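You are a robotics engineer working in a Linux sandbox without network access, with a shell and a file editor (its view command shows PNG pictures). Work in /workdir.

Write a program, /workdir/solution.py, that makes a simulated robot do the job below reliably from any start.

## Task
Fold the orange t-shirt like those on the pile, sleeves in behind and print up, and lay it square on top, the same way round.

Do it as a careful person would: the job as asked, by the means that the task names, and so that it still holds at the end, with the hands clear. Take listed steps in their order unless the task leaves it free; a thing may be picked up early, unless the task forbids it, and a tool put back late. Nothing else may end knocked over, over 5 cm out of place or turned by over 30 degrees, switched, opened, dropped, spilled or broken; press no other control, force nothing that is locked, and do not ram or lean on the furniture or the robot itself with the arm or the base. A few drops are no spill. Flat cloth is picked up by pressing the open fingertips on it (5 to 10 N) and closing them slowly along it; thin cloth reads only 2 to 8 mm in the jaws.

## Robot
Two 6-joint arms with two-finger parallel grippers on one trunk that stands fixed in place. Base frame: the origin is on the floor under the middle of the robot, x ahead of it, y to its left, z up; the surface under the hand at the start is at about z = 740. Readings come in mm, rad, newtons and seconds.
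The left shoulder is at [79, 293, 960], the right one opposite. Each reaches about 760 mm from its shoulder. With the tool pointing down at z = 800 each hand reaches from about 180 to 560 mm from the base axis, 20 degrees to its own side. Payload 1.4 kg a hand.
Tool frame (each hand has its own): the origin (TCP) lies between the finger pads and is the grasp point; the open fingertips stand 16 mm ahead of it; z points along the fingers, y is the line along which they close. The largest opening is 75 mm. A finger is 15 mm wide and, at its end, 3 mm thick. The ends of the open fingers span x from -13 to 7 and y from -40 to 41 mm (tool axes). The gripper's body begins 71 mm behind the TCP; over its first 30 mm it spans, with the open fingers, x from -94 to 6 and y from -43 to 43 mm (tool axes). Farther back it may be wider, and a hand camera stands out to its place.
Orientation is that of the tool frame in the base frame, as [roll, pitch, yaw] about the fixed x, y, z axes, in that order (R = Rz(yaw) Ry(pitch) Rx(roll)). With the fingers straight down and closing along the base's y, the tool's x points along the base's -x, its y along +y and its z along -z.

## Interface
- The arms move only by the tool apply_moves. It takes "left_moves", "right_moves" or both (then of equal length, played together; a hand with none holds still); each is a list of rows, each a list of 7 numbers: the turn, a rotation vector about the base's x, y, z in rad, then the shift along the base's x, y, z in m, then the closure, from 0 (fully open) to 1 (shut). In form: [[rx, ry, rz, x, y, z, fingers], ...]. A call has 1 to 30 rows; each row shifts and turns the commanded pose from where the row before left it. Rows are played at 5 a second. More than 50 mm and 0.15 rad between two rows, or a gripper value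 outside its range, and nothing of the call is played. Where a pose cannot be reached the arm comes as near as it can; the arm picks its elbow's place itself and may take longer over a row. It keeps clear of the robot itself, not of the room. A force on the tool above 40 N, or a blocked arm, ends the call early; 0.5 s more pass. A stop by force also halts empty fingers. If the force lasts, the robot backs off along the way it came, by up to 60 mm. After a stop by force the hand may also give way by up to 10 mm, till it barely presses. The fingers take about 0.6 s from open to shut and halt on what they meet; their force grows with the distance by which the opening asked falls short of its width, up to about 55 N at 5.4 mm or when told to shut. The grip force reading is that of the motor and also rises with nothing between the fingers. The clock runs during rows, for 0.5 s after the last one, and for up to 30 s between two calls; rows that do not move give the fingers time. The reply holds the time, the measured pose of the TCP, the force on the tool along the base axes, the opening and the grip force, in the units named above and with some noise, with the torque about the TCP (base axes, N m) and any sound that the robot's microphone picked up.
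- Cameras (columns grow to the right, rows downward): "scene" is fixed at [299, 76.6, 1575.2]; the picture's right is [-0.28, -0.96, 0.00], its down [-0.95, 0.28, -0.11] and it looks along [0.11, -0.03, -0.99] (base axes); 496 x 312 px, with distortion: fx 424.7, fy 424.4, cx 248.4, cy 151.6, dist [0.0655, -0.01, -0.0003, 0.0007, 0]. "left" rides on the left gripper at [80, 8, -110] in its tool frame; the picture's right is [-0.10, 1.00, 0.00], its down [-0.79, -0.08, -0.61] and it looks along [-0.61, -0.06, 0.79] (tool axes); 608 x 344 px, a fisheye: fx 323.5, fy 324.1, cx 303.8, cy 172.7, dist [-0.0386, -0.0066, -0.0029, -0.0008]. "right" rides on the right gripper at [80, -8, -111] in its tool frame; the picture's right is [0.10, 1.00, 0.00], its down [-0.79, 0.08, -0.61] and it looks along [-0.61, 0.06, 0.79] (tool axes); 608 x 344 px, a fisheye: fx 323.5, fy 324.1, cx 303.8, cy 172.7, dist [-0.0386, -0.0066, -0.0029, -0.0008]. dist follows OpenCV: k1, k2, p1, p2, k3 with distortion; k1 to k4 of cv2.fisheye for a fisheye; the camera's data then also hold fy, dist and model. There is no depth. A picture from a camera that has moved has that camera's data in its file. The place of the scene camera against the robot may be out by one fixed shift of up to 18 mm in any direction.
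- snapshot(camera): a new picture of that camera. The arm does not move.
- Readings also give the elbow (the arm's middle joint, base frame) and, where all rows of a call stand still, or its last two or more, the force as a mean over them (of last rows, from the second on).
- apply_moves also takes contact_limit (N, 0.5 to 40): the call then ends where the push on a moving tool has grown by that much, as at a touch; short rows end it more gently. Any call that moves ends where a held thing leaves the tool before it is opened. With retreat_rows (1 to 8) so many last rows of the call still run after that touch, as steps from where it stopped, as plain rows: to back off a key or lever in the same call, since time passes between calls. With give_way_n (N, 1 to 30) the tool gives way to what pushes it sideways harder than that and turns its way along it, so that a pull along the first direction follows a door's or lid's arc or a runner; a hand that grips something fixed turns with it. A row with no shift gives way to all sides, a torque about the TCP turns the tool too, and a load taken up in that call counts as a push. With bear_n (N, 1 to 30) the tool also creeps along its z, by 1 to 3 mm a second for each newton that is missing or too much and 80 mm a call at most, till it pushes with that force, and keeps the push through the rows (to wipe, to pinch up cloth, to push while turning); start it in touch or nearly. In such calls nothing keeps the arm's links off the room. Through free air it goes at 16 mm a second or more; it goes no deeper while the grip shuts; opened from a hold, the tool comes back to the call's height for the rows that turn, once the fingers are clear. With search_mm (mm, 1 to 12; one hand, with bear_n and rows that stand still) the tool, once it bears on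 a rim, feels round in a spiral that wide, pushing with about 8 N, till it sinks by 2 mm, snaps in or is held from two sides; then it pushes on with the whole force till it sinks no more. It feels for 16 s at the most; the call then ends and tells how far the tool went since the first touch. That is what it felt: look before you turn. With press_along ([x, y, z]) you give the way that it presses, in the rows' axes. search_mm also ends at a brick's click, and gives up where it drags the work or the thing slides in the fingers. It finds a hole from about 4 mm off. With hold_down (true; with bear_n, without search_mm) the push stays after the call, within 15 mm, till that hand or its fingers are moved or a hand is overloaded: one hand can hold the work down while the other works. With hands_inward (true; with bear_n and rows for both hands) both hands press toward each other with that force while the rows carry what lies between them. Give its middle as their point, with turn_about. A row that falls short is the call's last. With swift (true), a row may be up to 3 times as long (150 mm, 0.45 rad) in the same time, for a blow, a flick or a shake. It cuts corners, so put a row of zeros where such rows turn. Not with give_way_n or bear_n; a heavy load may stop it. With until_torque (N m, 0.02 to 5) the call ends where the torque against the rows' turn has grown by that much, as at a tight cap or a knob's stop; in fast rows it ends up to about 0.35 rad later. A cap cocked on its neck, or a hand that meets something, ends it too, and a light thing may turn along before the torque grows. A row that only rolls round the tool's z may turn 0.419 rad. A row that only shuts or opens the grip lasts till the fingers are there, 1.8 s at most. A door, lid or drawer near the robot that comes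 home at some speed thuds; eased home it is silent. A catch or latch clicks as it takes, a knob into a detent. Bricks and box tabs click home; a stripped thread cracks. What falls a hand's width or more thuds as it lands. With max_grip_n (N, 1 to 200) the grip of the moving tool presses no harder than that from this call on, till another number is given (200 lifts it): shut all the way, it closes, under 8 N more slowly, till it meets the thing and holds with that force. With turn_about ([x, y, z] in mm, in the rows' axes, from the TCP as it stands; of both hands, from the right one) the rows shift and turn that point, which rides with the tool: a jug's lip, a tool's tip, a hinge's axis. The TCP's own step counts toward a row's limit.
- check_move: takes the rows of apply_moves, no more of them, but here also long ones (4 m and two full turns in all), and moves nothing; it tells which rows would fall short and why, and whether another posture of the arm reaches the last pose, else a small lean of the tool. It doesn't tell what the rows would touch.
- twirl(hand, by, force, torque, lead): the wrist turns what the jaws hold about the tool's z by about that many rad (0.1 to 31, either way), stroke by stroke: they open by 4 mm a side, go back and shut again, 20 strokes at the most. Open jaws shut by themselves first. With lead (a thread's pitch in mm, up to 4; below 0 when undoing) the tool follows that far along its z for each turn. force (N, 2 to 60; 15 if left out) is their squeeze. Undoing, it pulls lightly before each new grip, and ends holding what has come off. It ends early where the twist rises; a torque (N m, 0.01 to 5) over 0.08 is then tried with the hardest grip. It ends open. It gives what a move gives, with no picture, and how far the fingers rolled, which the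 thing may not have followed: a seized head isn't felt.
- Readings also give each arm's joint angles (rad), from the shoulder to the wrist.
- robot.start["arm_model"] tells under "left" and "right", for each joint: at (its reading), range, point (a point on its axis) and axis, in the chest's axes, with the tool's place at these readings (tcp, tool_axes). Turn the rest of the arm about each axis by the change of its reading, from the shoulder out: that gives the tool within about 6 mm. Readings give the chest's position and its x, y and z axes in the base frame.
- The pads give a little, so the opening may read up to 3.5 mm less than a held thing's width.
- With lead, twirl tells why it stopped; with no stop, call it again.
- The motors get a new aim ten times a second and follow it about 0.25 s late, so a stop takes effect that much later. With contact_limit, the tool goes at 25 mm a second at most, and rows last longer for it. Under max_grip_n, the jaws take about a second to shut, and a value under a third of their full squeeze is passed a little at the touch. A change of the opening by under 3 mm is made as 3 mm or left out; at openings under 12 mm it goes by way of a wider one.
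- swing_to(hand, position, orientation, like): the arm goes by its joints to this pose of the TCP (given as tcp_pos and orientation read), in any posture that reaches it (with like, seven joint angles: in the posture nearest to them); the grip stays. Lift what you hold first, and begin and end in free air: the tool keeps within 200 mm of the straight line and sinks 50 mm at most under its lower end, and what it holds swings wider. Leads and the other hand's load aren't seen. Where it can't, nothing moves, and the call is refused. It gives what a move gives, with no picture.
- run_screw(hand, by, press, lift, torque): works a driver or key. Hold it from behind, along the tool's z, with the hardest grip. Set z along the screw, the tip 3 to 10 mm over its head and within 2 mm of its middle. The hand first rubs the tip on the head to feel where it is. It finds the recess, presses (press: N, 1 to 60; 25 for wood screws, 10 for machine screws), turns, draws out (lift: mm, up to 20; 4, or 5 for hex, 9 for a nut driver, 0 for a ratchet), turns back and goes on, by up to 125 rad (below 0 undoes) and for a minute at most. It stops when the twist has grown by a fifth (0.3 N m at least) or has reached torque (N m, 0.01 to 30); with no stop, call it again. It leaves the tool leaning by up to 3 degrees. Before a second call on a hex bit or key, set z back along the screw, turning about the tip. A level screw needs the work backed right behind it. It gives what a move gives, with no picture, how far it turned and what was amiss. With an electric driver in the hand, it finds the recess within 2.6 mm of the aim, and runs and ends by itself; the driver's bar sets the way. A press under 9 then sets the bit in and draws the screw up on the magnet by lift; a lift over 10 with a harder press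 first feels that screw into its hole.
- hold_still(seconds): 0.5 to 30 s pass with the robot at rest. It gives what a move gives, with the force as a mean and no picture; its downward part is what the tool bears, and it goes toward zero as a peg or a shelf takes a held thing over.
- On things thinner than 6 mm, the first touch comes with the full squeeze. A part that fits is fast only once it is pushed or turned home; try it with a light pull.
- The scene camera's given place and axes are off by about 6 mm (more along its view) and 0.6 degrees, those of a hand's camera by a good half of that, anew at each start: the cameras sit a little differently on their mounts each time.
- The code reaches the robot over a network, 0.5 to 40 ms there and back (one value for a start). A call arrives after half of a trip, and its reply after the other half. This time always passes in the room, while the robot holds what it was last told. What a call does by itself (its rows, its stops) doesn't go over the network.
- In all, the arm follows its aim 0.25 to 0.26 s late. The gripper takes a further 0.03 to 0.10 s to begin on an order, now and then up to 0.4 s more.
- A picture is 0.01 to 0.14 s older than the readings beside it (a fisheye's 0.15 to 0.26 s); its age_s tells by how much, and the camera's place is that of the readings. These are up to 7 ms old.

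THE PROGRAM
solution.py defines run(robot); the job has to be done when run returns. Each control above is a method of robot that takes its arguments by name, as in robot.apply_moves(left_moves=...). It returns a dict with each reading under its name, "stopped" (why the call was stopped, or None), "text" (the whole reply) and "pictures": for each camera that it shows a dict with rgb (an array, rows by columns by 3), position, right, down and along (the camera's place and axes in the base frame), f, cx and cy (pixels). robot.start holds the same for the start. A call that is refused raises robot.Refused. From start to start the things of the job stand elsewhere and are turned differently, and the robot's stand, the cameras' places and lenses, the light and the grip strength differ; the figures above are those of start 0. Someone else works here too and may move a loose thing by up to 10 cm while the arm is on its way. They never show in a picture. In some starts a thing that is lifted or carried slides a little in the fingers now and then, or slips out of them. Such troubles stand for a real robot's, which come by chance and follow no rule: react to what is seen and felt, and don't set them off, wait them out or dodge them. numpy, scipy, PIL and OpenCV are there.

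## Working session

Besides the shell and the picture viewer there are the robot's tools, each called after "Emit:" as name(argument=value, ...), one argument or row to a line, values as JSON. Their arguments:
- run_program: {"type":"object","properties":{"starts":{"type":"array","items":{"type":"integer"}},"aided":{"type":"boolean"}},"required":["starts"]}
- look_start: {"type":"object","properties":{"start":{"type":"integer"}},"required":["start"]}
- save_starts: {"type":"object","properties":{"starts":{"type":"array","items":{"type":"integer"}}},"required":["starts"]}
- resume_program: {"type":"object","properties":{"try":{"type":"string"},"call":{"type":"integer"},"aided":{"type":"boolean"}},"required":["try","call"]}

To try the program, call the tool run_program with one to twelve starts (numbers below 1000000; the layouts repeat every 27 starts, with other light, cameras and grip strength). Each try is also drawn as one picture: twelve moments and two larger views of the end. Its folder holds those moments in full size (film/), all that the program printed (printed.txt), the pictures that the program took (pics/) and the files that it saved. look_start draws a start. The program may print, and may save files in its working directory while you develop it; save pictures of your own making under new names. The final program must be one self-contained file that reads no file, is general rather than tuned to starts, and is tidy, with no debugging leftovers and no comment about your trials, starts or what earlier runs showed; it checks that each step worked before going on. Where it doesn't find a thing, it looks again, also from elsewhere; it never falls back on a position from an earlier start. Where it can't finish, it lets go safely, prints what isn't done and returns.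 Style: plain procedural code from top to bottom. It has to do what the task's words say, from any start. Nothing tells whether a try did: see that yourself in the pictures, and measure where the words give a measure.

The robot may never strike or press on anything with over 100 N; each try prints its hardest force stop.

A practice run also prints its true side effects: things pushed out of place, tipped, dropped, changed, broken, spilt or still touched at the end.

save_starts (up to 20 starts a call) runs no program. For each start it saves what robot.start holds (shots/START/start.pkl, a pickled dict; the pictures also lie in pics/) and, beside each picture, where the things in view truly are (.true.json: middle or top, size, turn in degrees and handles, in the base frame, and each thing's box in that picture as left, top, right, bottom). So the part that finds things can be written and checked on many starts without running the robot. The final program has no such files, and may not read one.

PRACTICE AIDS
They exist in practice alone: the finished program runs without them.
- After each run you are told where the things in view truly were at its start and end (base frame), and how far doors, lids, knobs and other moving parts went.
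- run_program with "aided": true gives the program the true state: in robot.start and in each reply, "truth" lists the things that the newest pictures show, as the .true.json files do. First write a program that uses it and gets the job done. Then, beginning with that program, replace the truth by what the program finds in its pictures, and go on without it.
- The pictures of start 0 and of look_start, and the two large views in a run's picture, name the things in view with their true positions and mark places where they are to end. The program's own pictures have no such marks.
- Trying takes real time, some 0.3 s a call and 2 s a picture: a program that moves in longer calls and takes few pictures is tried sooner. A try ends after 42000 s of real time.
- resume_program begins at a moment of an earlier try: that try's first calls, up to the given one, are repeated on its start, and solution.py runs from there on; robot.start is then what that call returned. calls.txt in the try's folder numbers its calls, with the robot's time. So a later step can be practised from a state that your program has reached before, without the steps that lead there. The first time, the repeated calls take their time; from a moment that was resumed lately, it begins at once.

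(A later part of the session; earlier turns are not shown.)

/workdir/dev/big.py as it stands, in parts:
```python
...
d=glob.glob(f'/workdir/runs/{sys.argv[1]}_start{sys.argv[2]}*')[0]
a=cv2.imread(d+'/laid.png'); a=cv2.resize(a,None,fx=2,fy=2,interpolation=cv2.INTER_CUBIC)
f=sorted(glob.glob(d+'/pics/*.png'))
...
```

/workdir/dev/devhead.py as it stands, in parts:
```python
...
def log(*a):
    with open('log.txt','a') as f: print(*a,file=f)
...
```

```bash
cd /workdir/runs; for s in 243 244 246 249 250 252 254 255; do echo "== $s"; sed -n '/^depth/,/^pinch right/p' 037_start$s/log.txt | tail -n +4 | grep -vE "^   (offset|held)|^pinch" | sed 's/ t=[0-9/]*//; s/op=[0-9.]*//g; s/stopped in row.*/STOP/' | cut -c1-170; done
```

```text
== 243
 c156 clasp |l [456 313 804] e=[-1  0  0] re=0 tilt=58  |r [465 168 807] e=[-1  2  3] re=1 tilt=58 
 c160 clasp |l [456 314 774] e=[1 1 1] re=0 tilt=58  |r [463 158 778] e=[1 8 6] re=1 tilt=59 
 c161 clasp |l [458 314 767] e=[ 2  0 -6] re=1 tilt=59  |r [461 154 759] e=[ -2  -4 -20] re=1 tilt=58 
 c164 push |l [480 316 769] e=[-22  -3   2] re=1 tilt=60  |r [485 164 759] e=[-21   5   0] re=2 tilt=60 
   !! STOP
   creep [('left', 22, 22, [-0.1, 0.1, 0.6]), ('right', 25, 25, [2.2, 1.6, -0.8])]
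 c165 push |l [486 317 767] e=[-3  0 -2] re=1 tilt=61  |r [491 165 758] e=[-3  0 -1] re=1 tilt=60 
   creep [('left', 28, 30, [-5.3, 0.0, 7.2]), ('right', 30, 33, [-3.6, -5.2, 2.9])]
 c166 push |l [494 317 767] e=[0 0 0] re=0 tilt=61  |r [498 170 758] e=[-1  4  0] re=1 tilt=61 
   creep [('left', 36, 38, [-4.2, -0.2, 5.4]), ('right', 38, 41, [-4.9, -3.8, 4.3])]
 c169 clasp |l [504 320 759] e=[ 5 -2 -8] re=1 tilt=61  |r [505 163 749] e=[ 1 -3 -9] re=1 tilt=60 
 c172 clasp |r [507 166 759] e=[ 5  1 -3] re=1 tilt=62 
 c173 clasp |r [507 166 757] e=[ 0  0 -1] re=0 tilt=62 
 c176 push |r [514 178 757] e=[-2  0  0] re=1 tilt=62 
   creep [('right', 13, 14, [-5.9, -5.5, 4.7])]
 c179 clasp |r [518 178 746] e=[ -1   4 -11] re=1 tilt=62 
== 244
 c174 clasp |l [443 290 803] e=[-2  0 -1] re=0 tilt=57  |r [491 148 808] e=[0 3 3] re=0 tilt=60 
 c178 clasp |l [461 290 770] e=[-2  1 -2] re=0 tilt=57  |r [480 154 772] e=[ 1 -1  0] re=1 tilt=60 
 c179 clasp |l [463 290 768] e=[ 2  0 -2] re=2 tilt=58  |r [482 156 763] e=[ 1  2 -9] re=1 tilt=61 
 c182 push |l [509 298 769] e=[-5 -3  1] re=1 tilt=57  |r [527 175 763] e=[-5  8  0] re=2 tilt=62 
   creep [('left', 46, 52, [-4.4, -1.5, 1.1]), ('right', 49, 52, [-7.8, -6.1, 5.9])]
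 c185 clasp |l [517 305 756] e=[  5   2 -13] re=0 tilt=57  |r [536 173 755] e=[ 2  1 -9] re=0 tilt=62 
== 246
 c162 clasp |l [428 282 803] e=[0 2 0] re=0 tilt=54  |r [493 140 810] e=[1 3 6] re=1 tilt=59 
 c166 clasp |l [433 285 770] e=[-5  0 -2] re=1 tilt=53  |r [477 150 769] e=[-1  0 -3] re=1 tilt=58 
 c167 clasp |l [434 285 764] e=[ 1  0 -6] re=1 tilt=54  |r [479 153 768] e=[ 2  3 -2] re=2 tilt=59 
 c170 push |l [455 289 764] e=[-37 -13   0] re=3 tilt=52  |r [514 174 770] e=[-23   4   2] re=1 tilt=60 
   !! STOP
   creep [('left', 21, 21, [-0.1, -1.1, -0.8]), ('right', 39, 39, [2.2, 1.7, -0.5])]
 c171 push |l [458 290 763] e=[-4 -1 -1] re=0 tilt=52  |r [518 177 769] e=[-3  1 -1] re=0 tilt=61 
   creep [('left', 25, 29, [-7.1, -2.5, 9.5]), ('right', 45, 47, [-4.6, -4.4, 3.2])]
 c172 push |l [462 291 763] e=[-4 -1  0] re=0 tilt=52  |r [525 181 769] e=[-1  2  0] re=1 tilt=61 
   creep [('left', 28, 37, [-13.1, -3.2, 9.2]), ('right', 53, 55, [-5.6, -4.0, 3.7])]
 c173 push |l [468 293 763] e=[-2 -1  0] re=1 tilt=51 
   creep [('left', 34, 45, [-9.9, -2.5, 6.6]), ('right', 53, 55, [-6.7, -4.4, 4.4])]
 c174 push |l [470 294 763] e=[8 3 0] re=0 tilt=52 
   creep [('left', 37, 39, [-2.3, -0.4, 3.5]), ('right', 53, 55, [-4.6, -5.0, 4.0])]
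 c177 clasp |l [478 299 754] e=[ 6 -2 -9] re=2 tilt=53  |r [533 181 760] e=[ 1  3 -9] re=1 tilt=62 
 c180 clasp |l [481 297 763] e=[ 4  2 -3] re=0 tilt=54 
 c181 clasp |l [481 297 762] e=[ 0  0 -1] re=1 tilt=54 
 c184 push |l [482 296 763] e=[-11   6   0] re=1 tilt=54 
   creep [('left', 2, 14, [-13.3, 1.3, 12.1])]
 c185 push |l [487 294 763] e=[-2  3  0] re=1 tilt=53 
   creep [('left', 7, 22, [-11.4, 0.8, 10.3])]
 c186 push |l [487 296 763] e=[ 9 -3  0] re=0 tilt=53 
   creep [('left', 5, 12, [-1.5, -0.3, 4.0])]
 c189 clasp |l [491 295 754] e=[ 2 -8 -9] re=2 tilt=54 
== 249
 c166 clasp |l [445 298 804] e=[-1  0  0] re=0 tilt=59  |r [481 162 809] e=[1 3 5] re=1 tilt=61 
 c170 clasp |l [447 299 770] e=[-3  0 -2] re=1 tilt=58  |r [478 159 771] e=[-1  0 -2] re=0 tilt=60 
 c171 clasp |l [448 298 763] e=[ 1 -1 -8] re=2 tilt=60  |r [478 161 757] e=[  0   1 -14] re=0 tilt=60 
 c174 push |l [469 300 765] e=[-39  -7   2] re=1 tilt=60  |r [505 176 757] e=[-32   7   0] re=2 tilt=62 
   !! STOP
   creep [('left', 20, 20, [-1.0, -0.2, 0.0]), ('right', 29, 29, [1.2, 1.1, 1.0])]
 c175 push |l [473 301 763] e=[-4  0 -2] re=0 tilt=60  |r [510 180 756] e=[-4  2  0] re=0 tilt=62 
   creep [('left', 25, 28, [-2.8, 0.1, 4.7]), ('right', 34, 37, [-6.5, -5.8, 3.2])]
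 c176 push |l [481 301 763] e=[ 0 -1  0] re=1 tilt=61  |r [517 184 756] e=[-1  4  0] re=0 tilt=63 
   creep [('left', 32, 36, [-8.0, -0.3, 10.4]), ('right', 42, 45, [-5.5, -4.9, 3.8])]
 c177 push |l [487 302 763] e=[-1  0  0] re=0 tilt=61  |r [524 188 756] e=[0 3 0] re=0 tilt=63 
   creep [('left', 39, 44, [-5.8, -1.9, 5.9]), ('right', 50, 53, [-6.5, -5.7, 5.7])]
 c180 clasp |l [500 305 752] e=[  8  -2 -12] re=1 tilt=62  |r [533 187 751] e=[ 3  2 -5] re=1 tilt=64 
 c183 clasp |l [503 305 765] e=[6 2 2] re=2 tilt=63 
 c184 clasp |l [506 305 764] e=[ 3  0 -1] re=1 tilt=64 
 c187 push |l [516 300 765] e=[0 4 0] re=1 tilt=65 
   creep [('left', 11, 14, [-1.7, 1.4, 5.9])]
 c190 clasp |l [519 302 751] e=[ -2  -4 -13] re=1 tilt=64 
== 250
 c161 clasp |l [437 306 803] e=[ 0  1 -1] re=0 tilt=57  |r [487 161 808] e=[1 1 4] re=0 tilt=60 
 c165 clasp |l [441 306 772] e=[-3  1  0] re=1 tilt=57  |r [477 163 779] e=[2 7 7] re=1 tilt=61 
 c166 clasp |l [443 306 763] e=[ 2  0 -8] re=1 tilt=58  |r [476 161 767] e=[ -1  -2 -12] re=1 tilt=61 
 c169 push |l [481 311 766] e=[-21  -9   2] re=2 tilt=59  |r [513 180 768] e=[-21   6   1] re=2 tilt=63 
   !! STOP
   creep [('left', 38, 38, [0.4, -1.3, -1.4]), ('right', 40, 40, [1.8, 2.3, -0.8])]
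 c170 push |l [485 312 763] e=[-4 -1 -2] re=0 tilt=59  |r [519 181 768] e=[-2  0 -1] re=0 tilt=63 
   creep [('left', 42, 46, [-4.7, 0.1, 6.5]), ('right', 46, 48, [-6.2, -7.7, 5.0])]
 c171 push |l [495 313 763] e=[2 0 0] re=1 tilt=60  |r [526 187 768] e=[-1  4  0] re=1 tilt=64 
   creep [('left', 52, 54, [-3.0, -2.0, 5.7]), ('right', 54, 56, [-7.9, -5.5, 5.9])]
 c174 clasp |l [504 318 753] e=[  5  -1 -10] re=1 tilt=61  |r [533 185 760] e=[ 1  1 -7] re=0 tilt=64 
== 252
 c149 clasp |l [446 273 804] e=[-2  1  0] re=0 tilt=59  |r [492 110 807] e=[0 2 3] re=0 tilt=60 
 c153 clasp |l [467 273 774] e=[ 1 -2  1] re=0 tilt=59  |r [488 118 772] e=[0 1 0] re=1 tilt=60 
 c154 clasp |l [468 273 766] e=[ 1  0 -7] re=1 tilt=60  |r [488 119 761] e=[  0   1 -12] re=1 tilt=61 
 c157 push |l [504 280 766] e=[-6 -5  0] re=1 tilt=60  |r [529 137 760] e=[-2  6 -1] re=1 tilt=62 
   creep [('left', 37, 44, [-4.1, -1.4, 0.9]), ('right', 44, 44, [-5.1, -4.2, 4.4])]
 c158 push |l [509 283 766] e=[7 3 0] re=0 tilt=60 
   creep [('left', 42, 42, [-5.0, -0.3, 6.2]), ('right', 44, 44, [-4.9, -2.7, 2.0])]
 c161 clasp |l [518 287 756] e=[  5  -1 -10] re=1 tilt=61  |r [537 138 752] e=[ 1  4 -9] re=1 tilt=62 
== 254
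 c148 clasp |l [443 300 802] e=[-3  0 -2] re=1 tilt=58  |r [492 153 808] e=[0 3 3] re=1 tilt=60 
 c152 clasp |l [459 302 774] e=[3 0 2] re=0 tilt=59  |r [491 153 772] e=[-1  3 -1] re=0 tilt=60 
 c153 clasp |l [459 303 760] e=[  0   1 -14] re=0 tilt=59  |r [493 156 767] e=[ 2  3 -5] re=1 tilt=61 
 c156 push |l [505 310 760] e=[-2 -3  0] re=2 tilt=61  |r [535 173 766] e=[-5  7  0] re=1 tilt=62 
   creep [('left', 46, 48, [-9.2, 0.1, 5.3]), ('right', 45, 48, [-5.4, -4.4, 4.3])]
 c159 clasp |l [518 316 752] e=[ 9  0 -8] re=1 tilt=62  |r [545 172 759] e=[ 3  2 -7] re=1 tilt=63 
== 255
 c154 clasp |l [429 288 803] e=[-3 -1 -1] re=1 tilt=56  |r [489 153 807] e=[0 1 2] re=0 tilt=58 
 c158 clasp |l [440 294 774] e=[0 2 2] re=1 tilt=56  |r [473 161 773] e=[0 1 1] re=1 tilt=58 
 c159 clasp |l [441 295 759] e=[  1   1 -15] re=0 tilt=56  |r [474 163 765] e=[ 1  2 -8] re=1 tilt=59 
 c162 push |l [502 308 763] e=[ 4 -4  4] re=2 tilt=58  |r [529 187 766] e=[-3  7  0] re=1 tilt=60 
   creep [('left', 62, 60, [-1.0, -1.2, 1.2]), ('right', 59, 60, [-6.1, -4.6, 3.5])]
 c165 clasp |l [505 315 751] e=[  0   1 -12] re=1 tilt=57  |r [538 184 759] e=[ 3  0 -7] re=1 tilt=60 
 c168 clasp |r [540 187 767] e=[ 5  1 -4] re=1 tilt=62 
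 c169 clasp |r [540 187 766] e=[ 0  0 -1] re=0 tilt=62 
 c172 push |r [544 199 765] e=[-1 -1  0] re=1 tilt=61 
   creep [('right', 13, 14, [-7.2, -7.0, 5.1])]
 c175 clasp |r [551 200 759] e=[ 0  5 -7] re=1 tilt=62 
```

```bash
cd /workdir/dev; cat cl.py; python3 cl.py 037 244 254 255 250 252
```

```text
import cv2,numpy as np,sys,re
rows=[]
for s in sys.argv[2:]:
    d=f'/workdir/runs/{sys.argv[1]}_start{s}'
    im=cv2.imread(d+'/seq.png')
    T=[im[r*240:(r+1)*240,c*310:(c+1)*310] for r in range(im.shape[0]//240) for c in range(6)]
    T=[t for t in T if t.any()]
    # last: [clasp 6][hang 3][lay 2][shove 2*k]
    k=open(d+'/log.txt').read().split('STEP putting')[-1].count('PILE error')
    sh=max(0,k-1) if 'TROUBLE the pile was not' not in open(d+'/log.txt').read() else 1
    T=T[:len(T)-2*sh][-11:]
    t=cv2.imread(d+'/turned.png')[:400,:400]; t=cv2.resize(t,(240,240))
    row=np.hstack([t]+[cv2.resize(x,(258,200)) if 0 else x for x in (T[0],T[2],T[4],T[1],T[3],T[5])]); cv2.putText(row,s,(3,15),0,.6,(0,255,255),2); rows.append(row)
cv2.imwrite('/workdir/tmp/m.png',cv2.resize(np.vstack(rows),None,fx=.92,fy=.92,interpolation=cv2.INTER_AREA))
```

View /workdir/tmp/m.png

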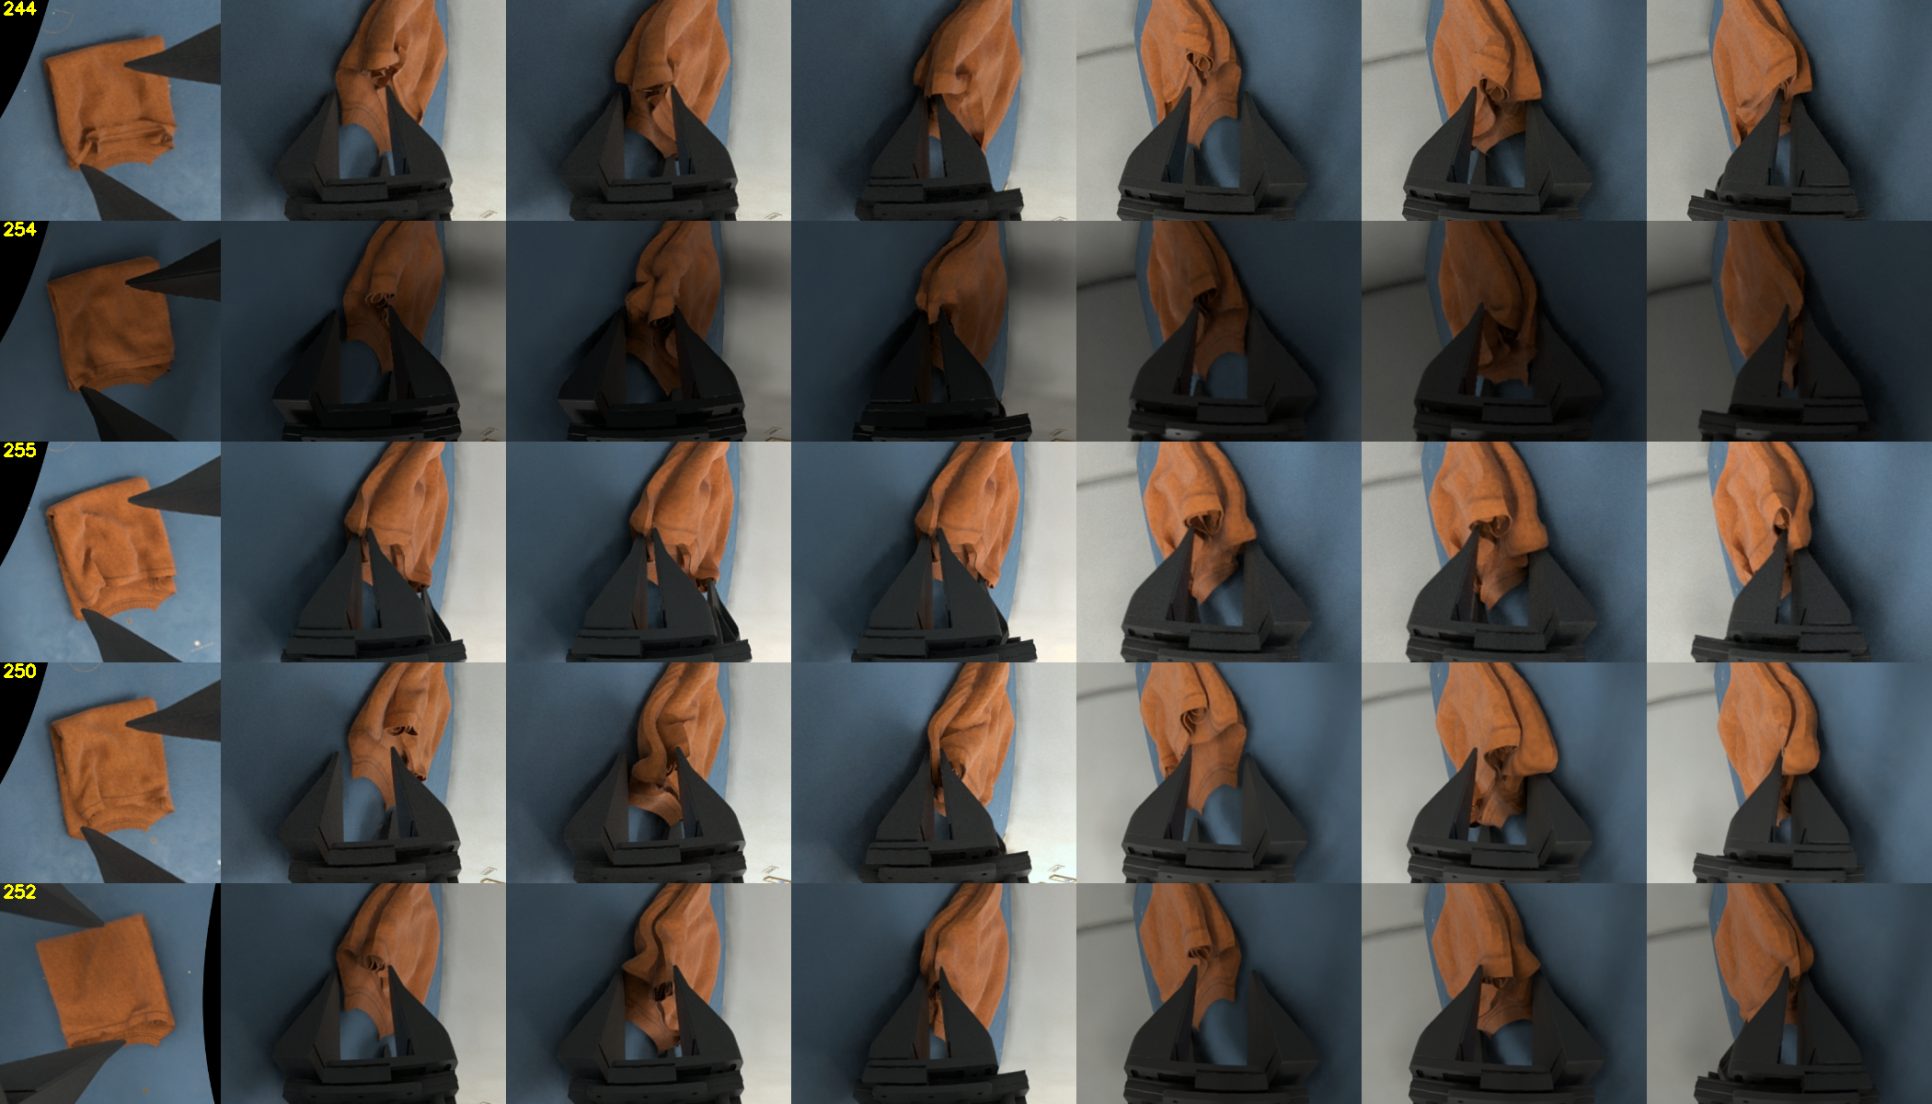

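```bash
cd /workdir/runs; for s in 243 244 249 250 254 255 256; do echo "== $s"; sed -n '/^pinch right/,/^RESULT/p' 037_start$s/log.txt | grep -vE "^pinch|park|look_at|RESULT" | sed "s/ t=[0-9/]*//; s/'name': 'orange t-shirt', //; s/\.0//g" | cut -c1-260; grep -E "^pile" 037_start$s/log.txt | tail -4 | tr '\n' ' '; echo; done
```

```text
== 243
 c182 lay_on_pile |l [ 218 -115  976] e=[ -4   3 -10] re=2 tilt=27 op=7.2 |r [ 273 -264  968] e=[  1  -7 -20] re=2 tilt=25 op=6.4
{'centre': [257, -197, 885], 'corners': [[208, -115, 792], [272, -290, 926], [314, -276, 799], [240, -104, 859]], 'top_z': 1001, 'own_corners': [[235, -126, 974], [271, -247, 975], [260, -159, 906], [267, -219, 905]], 'lies_open': 08, 'neck': [240, -193, 989]}
 c187 lay_down |l [400 -55 813] e=[-6 -4  3] re=1 tilt=26 op=7.2 |r [ 452 -194  810] e=[-6 -4  0] re=1 tilt=25 op=6.4
 c188 lay_down |l [430 -46 811] e=[ 2 -2  1] re=1 tilt=27 op=7.2 |r [ 482 -182  811] e=[2 0 1] re=1 tilt=26 op=6.4
{'centre': [402, -148, 796], 'corners': [[280, -91, 804], [350, -268, 798], [508, -210, 799], [437, -32, 789]], 'top_z': 843, 'own_corners': [[445, -55, 810], [487, -170, 819], [399, -135, 786], [416, -168, 791]], 'lies_open': 0.26, 'neck': [452, -120, 824]}
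 c191 lay_down |l [474 -23 817] e=[ 3  5 -2] re=2 tilt=25 op=28.4 |r [ 526 -166  820] e=[3 0 1] re=0 tilt=26 op=28
 c192 lay_down |l [467 -25 873] e=[  1   5 -20] re=2 tilt=25 op=28.4 |r [ 515 -167  880] e=[ -3   1 -13] re=2 tilt=26 op=28
{'centre': [403, -147, 794], 'corners': [[279, -92, 803], [348, -269, 796], [527, -199, 798], [468, -28, 787]], 'top_z': 819, 'own_corners': [[467, -45, 788], [513, -162, 791], [399, -135, 786], [416, -168, 791]], 'lies_open': 0.28, 'neck': [497, -103, 791]}
PILE now in seen frame [8. 1.] -0.8 771
pile [ 338.2 -440.7    0.5] 0.9347826086956522 pile [ 284.5 -172.9   19.7] 0.8818897637795275 pile [ 284.6 -173.7   19.8] 0.9007633587786259 pile [ 353.4 -441.2   -0.8] 0.593103448275862 
== 244
 c188 lay_on_pile |l [233 -96 963] e=[ 1  0 -3] re=1 tilt=27 op=4.6 |r [ 271 -234  958] e=[  5  -5 -17] re=2 tilt=26 op=7.3
{'centre': [272, -159, 863], 'corners': [[224, -72, 943], [266, -262, 954], [346, -225, 789], [298, -49, 795]], 'top_z': 970, 'own_corners': [[238, -90, 953], [275, -242, 957], [259, -132, 876], [267, -196, 884]], 'lies_open': 0.13, 'neck': [247, -166, 966]}
 c193 lay_down |l [400 -57 817] e=[-2 -4  7] re=0 tilt=26 op=4.6 |r [ 439 -189  812] e=[-7 -5  2] re=0 tilt=26 op=7.3
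 c194 lay_down |l [425 -50 814] e=[-1 -3  4] re=1 tilt=26 op=4.7 |r [ 470 -178  810] e=[ 1 -1  0] re=0 tilt=26 op=7.3
{'centre': [381, -130, 799], 'corners': [[283, -49, 806], [329, -237, 799], [485, -209, 806], [436, -14, 786]], 'top_z': 829, 'own_corners': [[428, -42, 805], [476, -190, 808], [388, -97, 786], [402, -158, 792]], 'lies_open': 0.25, 'neck': [442, -117, 818]}
 c197 lay_down |l [472 -25 810] e=[ 3 10 -9] re=2 tilt=25 op=28.1 |r [ 516 -167  820] e=[ 3 -1  1] re=1 tilt=26 op=28.3
 c198 lay_down |l [466 -31 876] e=[  2   6 -17] re=2 tilt=24 op=28.1 |r [ 504 -169  875] e=[ -4  -1 -18] re=2 tilt=26 op=28.3
{'centre': [381, -130, 798], 'corners': [[280, -50, 804], [328, -237, 798], [494, -208, 795], [453, -5, 792]], 'top_z': 827, 'own_corners': [[457, -31, 789], [494, -188, 789], [388, -97, 786], [403, -158, 792]], 'lies_open': 0.27, 'neck': [483, -100, 789]}
PILE now in seen frame [3. 5.] -1.4 771
pile [ 289.1 -152.2   14.3] 0.849624060150376 pile [ 287.8 -152.7   14.4] 0.8591549295774648 pile [ 290.  -152.3   14.2] 0.821917808219178 pile [ 341.  -434.7   14.9] 0.3357664233576642 
== 249
 c193 lay_on_pile |l [275 -17 957] e=[-15   5 -21] re=5 tilt=28 op=5.6 |r [ 234 -134  961] e=[  4  -8 -19] re=3 tilt=26 op=8
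{'centre': [258, -84, 876], 'corners': [[203, -156, 854], [238, -184, 804], [311, -11, 943], [282, 12, 944]], 'top_z': 997, 'own_corners': [[296, -14, 945], [238, -135, 966], [283, -44, 910], [260, -101, 902]], 'lies_open': 08, 'neck': [256, -69, 983]}
 c198 lay_down |l [ 451 -118  816] e=[-2 -4  6] re=1 tilt=31 op=6 |r [ 386 -221  809] e=[-10  -1  -1] re=2 tilt=25 op=8
 c199 lay_down |l [ 470 -124  812] e=[-4  1  2] re=1 tilt=35 op=6 |r [ 419 -231  810] e=[2 0 0] re=0 tilt=26 op=8
{'centre': [389, -148, 796], 'corners': [[269, -195, 791], [411, -258, 808], [499, -107, 795], [339, -30, 802]], 'top_z': 848, 'own_corners': [[492, -124, 796], [422, -231, 817], [443, -134, 786], [397, -174, 790]], 'lies_open': 0.23, 'neck': [444, -165, 833]}
 c202 lay_down |l [ 518 -146  812] e=[ 5  2 -7] re=1 tilt=42 op=27.8 |r [ 459 -256  819] e=[ 3 -2  0] re=1 tilt=26 op=27.6
 c203 lay_down |l [ 513 -145  878] e=[  4   0 -15] re=1 tilt=44 op=27.8 |r [ 451 -253  885] e=[ 0 -2 -8] re=1 tilt=26 op=27.6
{'centre': [392, -149, 794], 'corners': [[269, -195, 791], [449, -266, 786], [519, -111, 803], [338, -31, 802]], 'top_z': 824, 'own_corners': [[497, -127, 788], [447, -246, 788], [444, -134, 786], [398, -175, 790]], 'lies_open': 0.26, 'neck': [494, -189, 784]}
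PILE now in seen frame [21. 12.] -3.4 771
pile [ 270.7 -147.8  -18.4] 0.9838709677419355 pile [294.9 -93.2 -29.6] 0.9657534246575342 pile [ 300.9 -478.8   22.1] 0.5673758865248227 pile [ 325.7 -521.6   27.9] 0.5792682926829268 
== 250
 c177 lay_on_pile |l [ 220 -103  966] e=[ -5   2 -10] re=3 tilt=27 op=6.1 |r [ 271 -241  960] e=[  5  -2 -17] re=2 tilt=27 op=7.5
{'centre': [251, -184, 880], 'corners': [[207, -103, 835], [258, -273, 838], [298, -264, 931], [248, -95, 810]], 'top_z': 994, 'own_corners': [[242, -113, 951], [284, -253, 949], [256, -152, 916], [267, -221, 919]], 'lies_open': 07, 'neck': [249, -179, 990]}
 c182 lay_down |l [400 -54 813] e=[-3 -3  3] re=0 tilt=26 op=6.1 |r [ 436 -191  813] e=[-8 -6  3] re=1 tilt=26 op=7.8
 c183 lay_down |l [428 -45 811] e=[ 2 -1  1] re=1 tilt=26 op=6.1 |r [ 468 -179  810] e=[ 0 -1  0] re=0 tilt=26 op=7.8
{'centre': [396, -142, 797], 'corners': [[283, -83, 792], [334, -254, 789], [492, -205, 802], [428, -23, 813]], 'top_z': 844, 'own_corners': [[448, -55, 796], [481, -195, 800], [426, -106, 786], [435, -172, 791]], 'lies_open': 0.23, 'neck': [450, -120, 839]}
 c186 lay_down |l [471 -26 818] e=[ 2  6 -1] re=1 tilt=26 op=28.2 |r [ 516 -166  819] e=[ 6 -1  0] re=1 tilt=26 op=28.2
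 c187 lay_down |l [465 -27 874] e=[  0   6 -19] re=2 tilt=24 op=28.2 |r [ 504 -168  879] e=[ -2  -2 -14] re=2 tilt=26 op=28.2
{'centre': [398, -142, 795], 'corners': [[282, -84, 791], [333, -254, 786], [518, -200, 814], [472, -18, 802]], 'top_z': 823, 'own_corners': [[453, -56, 788], [491, -192, 786], [426, -106, 787], [435, -172, 792]], 'lies_open': 0.28, 'neck': [505, -103, 783]}
PILE now in seen frame [9. 3.] -0.9 771
pile [ 297.9 -382.   -10.7] 0.8809523809523809 pile [ 297.8 -381.5  -10.7] 0.8650793650793651 pile [ 284.1 -160.4   16.9] 0.9112903225806451 pile [ 297.1 -388.6  -11.3] 0.5467625899280576 
== 254
 c162 lay_on_pile |l [319 -65 949] e=[ 59 129 -13] re=9 tilt=27 op=7 |r [ 402 -197  943] e=[ 48 113 -22] re=21 tilt=26 op=8.2
 c163 lay_on_pile |l [ 252 -190  949] e=[ -8   4 -12] re=3 tilt=30 op=7 |r [ 355 -315  945] e=[  0  -4 -20] re=3 tilt=22 op=8.2
{'centre': [307, -254, 860], 'corners': [[233, -190, 895], [360, -344, 791], [384, -326, 790], [247, -162, 921]], 'top_z': 991, 'own_corners': [[257, -185, 947], [353, -299, 954], [291, -214, 874], [330, -285, 881]], 'lies_open': 08, 'neck': [301, -237, 970]}
 c168 lay_down |l [394 -95 818] e=[ 1 -9  8] re=1 tilt=27 op=7 |r [ 488 -208  815] e=[-2 -8  5] re=2 tilt=25 op=8.2
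 c169 lay_down |l [410 -75 810] e=[-1 -5  0] re=1 tilt=27 op=7 |r [ 509 -186  810] e=[ 0 -2  0] re=1 tilt=26 op=8.2
{'centre': [409, -175, 795], 'corners': [[279, -173, 792], [411, -306, 773], [523, -210, 793], [399, -48, 785]], 'top_z': 857, 'own_corners': [[411, -69, 811], [506, -176, 820], [402, -132, 786], [436, -200, 791]], 'lies_open': 0.25, 'neck': [456, -119, 835]}
 c172 lay_down |l [447 -32 814] e=[ 1 10 -5] re=2 tilt=25 op=28.1 |r [ 547 -155  820] e=[3 1 1] re=1 tilt=24 op=28.3
 c173 lay_down |l [443 -40 878] e=[  1   5 -15] re=2 tilt=24 op=28.1 |r [ 542 -157  888] e=[ 2  2 -5] re=1 tilt=24 op=28.3
{'centre': [412, -170, 793], 'corners': [[280, -165, 792], [408, -304, 778], [545, -182, 799], [429, -28, 788]], 'top_z': 818, 'own_corners': [[438, -42, 789], [529, -163, 794], [405, -127, 786], [438, -195, 791]], 'lies_open': 0.29, 'neck': [486, -90, 789]}
PILE now in seen frame [ 8. 18.] -5.1 771
pile [ 356.6 -336.1  -14. ] 0.9776119402985075 pile [ 355.5 -335.3  -13.8] 0.9618320610687023 pile [ 337.9 -227.    39.1] 0.9444444444444444 pile [ 348.2 -343.5  -10.6] 0.5671641791044776 
== 255
 c178 lay_on_pile |l [334 -78 970] e=[ 56 128  -4] re=12 tilt=26 op=3.5 |r [ 407 -191  929] e=[ 48 113 -34] re=20 tilt=25 op=4.6
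 c179 lay_on_pile |l [ 277 -201  974] e=[-1  5  0] re=1 tilt=35 op=3.5 |r [ 359 -311  933] e=[  1  -7 -29] re=4 tilt=21 op=4.6
{'centre': [338, -247, 862], 'corners': [[266, -189, 919], [360, -344, 913], [432, -276, 784], [325, -138, 802]], 'top_z': 985, 'own_corners': [[295, -212, 957], [377, -317, 930], [314, -222, 882], [349, -285, 893]], 'lies_open': 0.13, 'neck': [329, -262, 967]
 c184 lay_down |l [420 -97 816] e=[-1 -8  6] re=1 tilt=27 op=3.5 |r [ 487 -204  814] e=[-5 -9  4] re=2 tilt=24 op=4.6
 c185 lay_down |l [439 -77 810] e=[-1 -3  0] re=1 tilt=27 op=3.5 |r [ 508 -182  812] e=[-3 -2  2] re=1 tilt=25 op=4.6
{'centre': [428, -180, 800], 'corners': [[306, -147, 788], [430, -296, 796], [534, -209, 805], [431, -58, 806]], 'top_z': 835, 'own_corners': [[454, -85, 797], [528, -195, 803], [436, -136, 788], [462, -191, 789]], 'lies_open': 0.22, 'neck': [480, -134, 831]}
 c188 lay_down |l [477 -37 812] e=[ 2  8 -7] re=2 tilt=25 op=27.8 |r [ 543 -151  804] e=[ -3   1 -15] re=1 tilt=24 op=27.8
 c189 lay_down |l [473 -43 874] e=[  2   5 -19] re=2 tilt=24 op=27.8 |r [ 545 -151  889] e=[ 3  3 -4] re=1 tilt=25 op=27.8
{'centre': [429, -180, 799], 'corners': [[306, -147, 787], [429, -297, 803], [559, -186, 808], [448, -46, 799]], 'top_z': 826, 'own_corners': [[460, -73, 792], [539, -196, 787], [436, -135, 788], [464, -190, 791]], 'lies_open': 0.26, 'neck': [513, -110, 783]}
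PILE now in seen frame [2. 4.] -1.2 771
pile [ 385.  -364.2   -5.5] 0.8832116788321168 pile [ 386.1 -364.4   -5.5] 0.9202898550724637 pile [ 349.1 -229.7   39.2] 0.9402985074626866 pile [ 377.1 -398.2    2.3] 0.4074074074074074 
== 256
 c164 lay_on_pile |l [254 -44 959] e=[ -6   3 -11] re=3 tilt=27 op=8 |r [ 238 -186  973] e=[  9  -3 -11] re=2 tilt=26 op=4.4
{'centre': [251, -129, 878], 'corners': [[219, -228, 813], [252, -235, 816], [297, -54, 795], [258, -24, 951]], 'top_z': 996, 'own_corners': [[262, -51, 964], [238, -204, 987], [268, -81, 903], [245, -153, 882]], 'lies_open': 09, 'neck': [244, -117, 982]}
 c169 lay_down |l [431 -89 815] e=[-4 -2  5] re=1 tilt=26 op=8 |r [ 407 -228  810] e=[-12  -1   0] re=1 tilt=25 op=4.4
 c170 lay_down |l [459 -93 813] e=[ 0 -1  3] re=0 tilt=28 op=8 |r [ 445 -231  810] e=[3 1 0] re=1 tilt=27 op=4.4
{'centre': [385, -160, 796], 'corners': [[288, -247, 784], [443, -276, 802], [474, -72, 793], [310, -58, 780]], 'top_z': 834, 'own_corners': [[465, -97, 818], [444, -253, 825], [422, -120, 787], [382, -182, 790]], 'lies_open': 0.25, 'neck': [450, -166, 829]}
 c173 lay_down |l [504 -98 802] e=[  1   5 -17] re=1 tilt=34 op=28.2 |r [ 488 -242  821] e=[2 0 2] re=1 tilt=26 op=28.4
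 c174 lay_down |l [ 503 -100  888] e=[ 5  1 -5] re=1 tilt=37 op=28.2 |r [ 480 -242  883] e=[ -1  -1 -10] re=2 tilt=25 op=28.4
{'centre': [387, -160, 794], 'corners': [[288, -247, 783], [483, -281, 791], [507, -80, 790], [309, -58, 780]], 'top_z': 817, 'own_corners': [[500, -100, 788], [477, -260, 789], [422, -120, 787], [382, -182, 790]], 'lies_open': 0.29, 'neck': [492, -169, 789]}
PILE now in seen frame [16.  2.] -2.1 771
pile [ 265.8 -529.6    8.3] 0.9338842975206612 pile [ 265.5 -529.8    8.4] 0.925 pile [ 283.7 -123.9  -12.9] 0.9072847682119205 pile [ 275.  -552.2   17.6] 0.37857142857142856 
```

```bash
cd /workdir/dev; cat > lay.py <<'E'
import cv2,numpy as np,sys,glob,re
rows=[]
for s in sys.argv[2:]:
    d=f'/workdir/runs/{sys.argv[1]}_start{s}'
    im=cv2.imread(d+'/seq.png')
    T=[im[r*240:(r+1)*240,c*310:(c+1)*310] for r in range(im.shape[0]//240) for c in range(6)]
    T=[t for t in T if t.any()]
    L=open(d+'/log.txt').read().split('STEP putting')[-1]
    sh=len(re.findall('PILE error',L))-1
    T=T[:len(T)-2*sh][-5:]
    t=cv2.imread(d+'/laid.png'); t=cv2.resize(t,(226,240))
    row=np.hstack(T+[t]); cv2.putText(row,s,(3,15),0,.6,(0,255,255),2); rows.append(row)
cv2.imwrite('/workdir/tmp/m.png',np.vstack(rows))
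E
python3 lay.py 037 244 249 254 255 250
```

```text
(no output)
```

View /workdir/tmp/m.png

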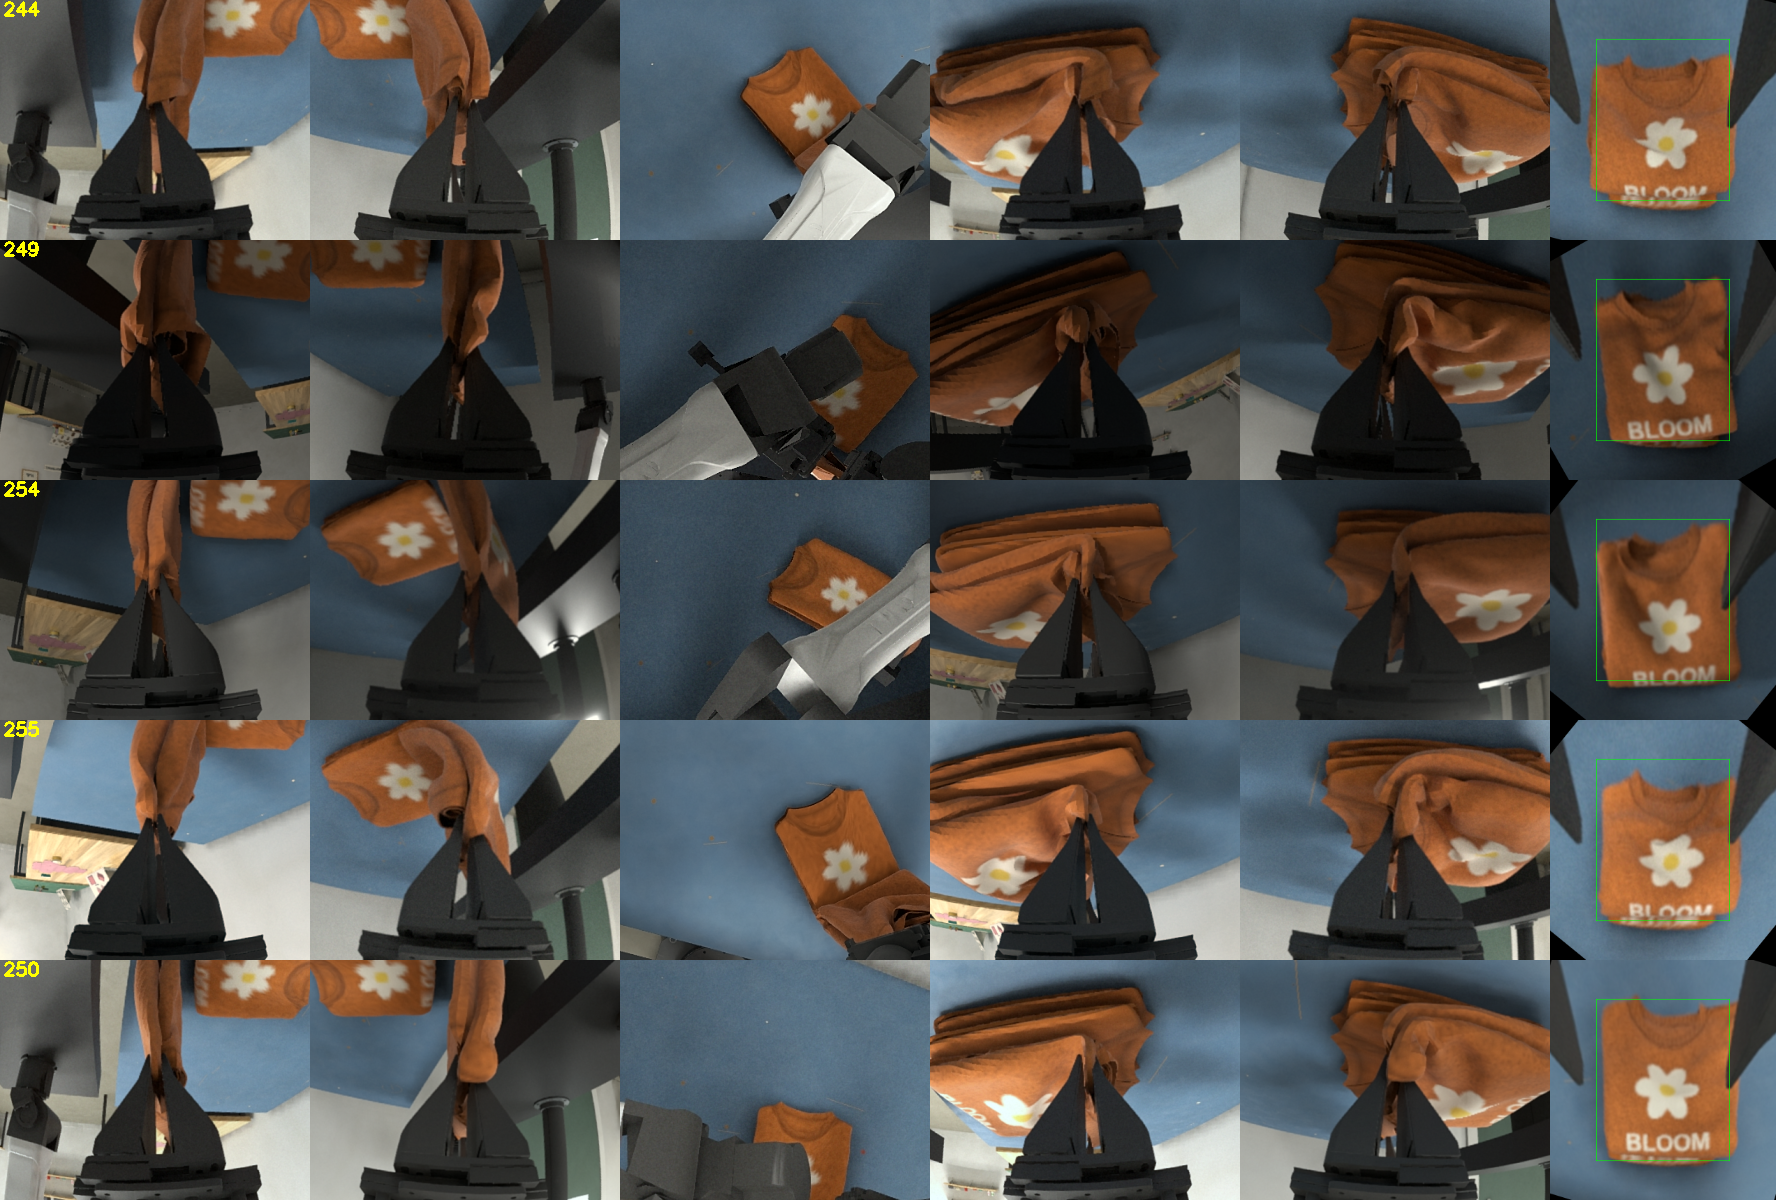

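```bash
cd /workdir/runs; for r in 037_start249 035_start195 037_start253; do echo == $r; sed -n '/^STEP putting/,$p' $r/log.txt | grep -E "shove|PILE|^pile" | sed "s/ t=[0-9/]*//" | cut -c1-120; done; for s in 243 244 246 247 250 252 254 255 256; do grep -E "shove" 037_start$s/log.txt | sed -E 's/.*\|r \[ *(-?[0-9]+) +(-?[0-9]+) +([0-9]+)\] e=\[ *(-?[0-9]+) +(-?[0-9]+) +(-?[0-9]+)\].*/\3(\4,\5)/' | awk -F'(' '$1<765' | tr '\n' ' '; echo; done
```

```text
== 037_start249
PILE error 172 280 -61.0
 c211 shove |r [419 -17 872] e=[ 4 -1  4] re=2 tilt=8 op=75.0
 c212 shove |r [417 -17 780] e=[ 1 -1  2] re=1 tilt=4 op=75.0
 c213 shove |r [413 -17 747] e=[-2 -2 -3] re=1 tilt=3 op=75.0
 c214 shove |r [377 -97 738] e=[ -2  11 -10] re=1 tilt=5 op=75.0
 c215 shove |r [ 349 -193  745] e=[1 1 2] re=0 tilt=6 op=75.0
 c216 shove |r [ 333 -248  746] e=[ 0 -1  0] re=0 tilt=6 op=75.0
 c217 shove |r [ 323 -300  748] e=[0 0 1] re=0 tilt=6 op=75.0
 c218 shove |r [ 316 -354  748] e=[-2 -1  0] re=0 tilt=6 op=75.0
 c219 shove |r [ 316 -353  747] e=[-2 -1  0] re=0 tilt=6 op=75.0
 c222 shove |r [ 318 -329  756] e=[ 9 -4  2] re=1 tilt=7 op=75.0
 c223 shove |r [ 304 -327  864] e=[-5 -1 -4] re=1 tilt=6 op=75.0
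pile [ 300.9 -478.8   22.1] 0.5673758865248227
PILE error 34 30 -9.4
 c231 shove |r [ 341 -317  867] e=[-2  0 -5] re=1 tilt=39 op=75.0
 c232 shove |r [ 347 -315  785] e=[4 2 3] re=0 tilt=40 op=75.0
 c233 shove |r [ 343 -317  753] e=[ 0  0 -1] re=0 tilt=40 op=75.0
 c234 shove |r [ 356 -356  752] e=[0 2 0] re=1 tilt=41 op=74.8
 c235 shove |r [ 357 -386  753] e=[ 3 -2  1] re=1 tilt=40 op=74.8
 c236 shove |r [ 357 -386  753] e=[ 3 -2  1] re=1 tilt=40 op=74.8
 c239 shove |r [ 335 -359  752] e=[-5  0 -6] re=2 tilt=38 op=75.0
 c240 shove |r [ 335 -359  868] e=[-5  1 -4] re=1 tilt=40 op=75.0
pile [ 325.7 -521.6   27.9] 0.5792682926829268
PILE error 34 -9 -3.6
PILE now in seen frame [16. 22.] -2.9 771.0
== 035_start195
PILE error 175 288 -60.8
 c206 shove |r [423 -11 876] e=[6 0 6] re=2 tilt=8 op=74.7
 c207 shove |r [417 -12 778] e=[ 0 -2 -2] re=1 tilt=4 op=74.7
 c208 shove |r [420  -8 750] e=[2 2 0] re=0 tilt=4 op=74.7
 c209 shove |r [377 -96 740] e=[ -5   8 -10] re=1 tilt=6 op=74.7
 c210 shove |r [ 352 -193  751] e=[1 0 1] re=0 tilt=6 op=74.7
 c211 shove |r [ 331 -276  752] e=[-1 -1  2] re=0 tilt=6 op=74.7
 c212 shove |r [ 323 -357  750] e=[-1 -2  0] re=0 tilt=6 op=74.7
 c213 shove |r [ 323 -357  750] e=[-1 -2  0] re=0 tilt=6 op=74.7
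 c216 shove |r [ 320 -331  752] e=[ 6 -2  2] re=1 tilt=6 op=74.7
 c217 shove |r [ 311 -330  866] e=[-3 -1 -4] re=0 tilt=6 op=74.7
pile [ 292.9 -475.1   20.6] 0.5047619047619047
PILE error 24 40 -11.4
 c225 shove |r [ 336 -317  866] e=[-2 -1 -4] re=1 tilt=39 op=74.7
 c226 shove |r [ 340 -314  783] e=[3 2 3] re=0 tilt=40 op=74.7
 c227 shove |r [ 338 -315  749] e=[ 1  1 -1] re=0 tilt=40 op=74.7
 c228 shove |r [ 350 -357  748] e=[ 0  3 -2] re=0 tilt=40 op=74.7
 c229 shove |r [ 349 -397  749] e=[-1 -2 -1] re=0 tilt=40 op=74.7
 c230 shove |r [ 349 -396  749] e=[ 0 -1 -1] re=0 tilt=40 op=74.7
 c233 shove |r [ 338 -374  751] e=[ 3 -3  1] re=0 tilt=40 op=74.7
 c234 shove |r [ 329 -371  866] e=[-5  0 -4] re=1 tilt=40 op=74.7
pile [ 319.5 -532.1   30.5] 0.5797101449275363
PILE error 18 -3 -1.5
PILE now in seen frame [ 2. 11.] 0.5 771.0
== 037_start253
PILE error -73 313 29.5
 c192 shove |r [368  -7 860] e=[ 0  1 -8] re=1 tilt=6 op=75.0
 c193 shove |r [371  -5 792] e=[ 3  3 14] re=2 tilt=5 op=75.0
 c194 shove |r [364 -13 745] e=[-4 -4 -5] re=2 tilt=7 op=74.9
 c195 shove |r [407 -67 743] e=[ 0 16 -4] re=2 tilt=4 op=75.0
 c196 shove |r [ 439 -154  744] e=[ 2 -3 -2] re=1 tilt=7 op=75.0
 c197 shove |r [ 455 -220  744] e=[-2 -1 -2] re=1 tilt=6 op=75.0
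 c198 shove |r [ 463 -268  744] e=[-1 -2 -2] re=0 tilt=6 op=75.0
 c199 shove |r [ 467 -310  746] e=[0 1 0] re=0 tilt=6 op=75.0
 c200 shove |r [ 468 -357  748] e=[ 1 -1  1] re=0 tilt=6 op=75.0
 c201 shove |r [ 468 -357  748] e=[ 1 -1  0] re=0 tilt=6 op=75.0
 c204 shove |r [ 464 -334  753] e=[-7 -6 -1] re=1 tilt=7 op=75.0
 c205 shove |r [ 473 -332  867] e=[ 3 -3 -1] re=1 tilt=7 op=75.0
pile [ 314.3 -493.7    6.6] 0.40425531914893614
PILE error -11 -27 13.5
 c213 shove |r [ 424 -613  865] e=[ 0  3 -3] re=1 tilt=5 op=75.0
 c214 shove |r [ 421 -611  778] e=[-3  4  0] re=1 tilt=5 op=75.0
 c215 shove |r [ 426 -617  753] e=[ 2 -1  3] re=1 tilt=5 op=75.0
 c216 shove |r [ 411 -582  742] e=[ 0 -9 -6] re=1 tilt=5 op=75.0
 c217 shove |r [ 396 -553  742] e=[-1 -1 -3] re=1 tilt=6 op=75.0
 c218 shove |r [ 395 -550  743] e=[-2  3 -2] re=0 tilt=6 op=75.0
 c221 shove |r [ 398 -578  766] e=[ 5  2 12] re=2 tilt=5 op=75.0
 c222 shove |r [ 390 -575  855] e=[ -4   6 -13] re=2 tilt=8 op=75.0
pile [ 310.2 -474.3    4.9] 0.49242424242424243
PILE error -17 -11 11.9
PILE now in seen frame [16. 54.] -14.9 771.0
751(1,-1) 738(0,-8) 740(-2,1) 745(1,0) 747(0,1) 748(1,0) 748(-1,0) 748(-2,0) 760(2,5) 746(-2,-3) 738(-4,5) 742(-1,-1) 745(1,1) 746(-1,-1) 747(-2,1) 756(6,1) 755(6,1) 747(-3,-8) 
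753(3,-3) 743(4,-15) 742(-3,7) 743(-2,5) 746(0,1) 747(-1,0) 747(-2,0) 753(-5,5) 744(-3,-3) 743(1,17) 742(-1,-4) 743(-2,-5) 745(1,-2) 747(0,1) 747(-1,-1) 753(0,-6) 
755(4,-6) 745(-3,-15) 744(2,4) 744(0,2) 744(-1,5) 744(-2,2) 747(1,0) 747(1,0) 761(-2,5) 746(-1,-3) 744(-7,19) 747(6,-14) 747(-1,-1) 749(1,-2) 748(0,0) 748(0,2) 747(1,1) 754(-1,-7) 
753(2,0) 753(-30,-64) 751(2,-4) 754(2,3) 754(0,-1) 754(0,0) 751(0,5) 749(-2,-1) 740(2,8) 745(1,2) 748(2,1) 749(2,4) 748(0,-1) 758(-5,-7) 
748(1,0) 743(2,-12) 744(-1,5) 743(-2,4) 744(-2,-2) 744(-3,2) 746(-2,1) 757(3,5) 750(-1,-2) 743(-2,18) 744(4,-7) 744(-3,-3) 744(-1,-1) 745(-1,-2) 745(0,-1) 756(-2,-3) 
756(4,-4) 738(2,-12) 739(-7,9) 745(0,2) 746(0,0) 747(-1,0) 747(-1,0) 756(4,4) 748(-3,-1) 739(-1,6) 743(-1,0) 747(1,0) 746(-2,-1) 747(0,-1) 747(0,-1) 756(4,-3) 
748(0,-2) 746(-1,-2) 747(2,1) 748(2,1) 743(-2,0) 743(-2,0) 763(0,7) 749(1,1) 746(-5,2) 748(4,2) 748(1,-1) 747(1,-1) 747(2,-1) 755(-5,-6) 
753(4,1) 741(1,1) 741(0,0) 741(1,0) 741(-1,-2) 742(-2,2) 746(-5,-3) 745(4,9) 748(2,-1) 748(3,1) 748(1,0) 745(-1,0) 757(-3,-6) 
753(-1,-3) 739(2,-11) 739(-3,9) 745(-1,1) 748(0,-1) 746(-2,0) 746(-4,0) 747(-1,1) 757(10,4) 755(3,3) 738(3,17) 739(-5,-8) 744(-2,-2) 746(0,-2) 746(-2,-1) 747(-3,0) 748(-1,-1) 757(11,-5) 
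```

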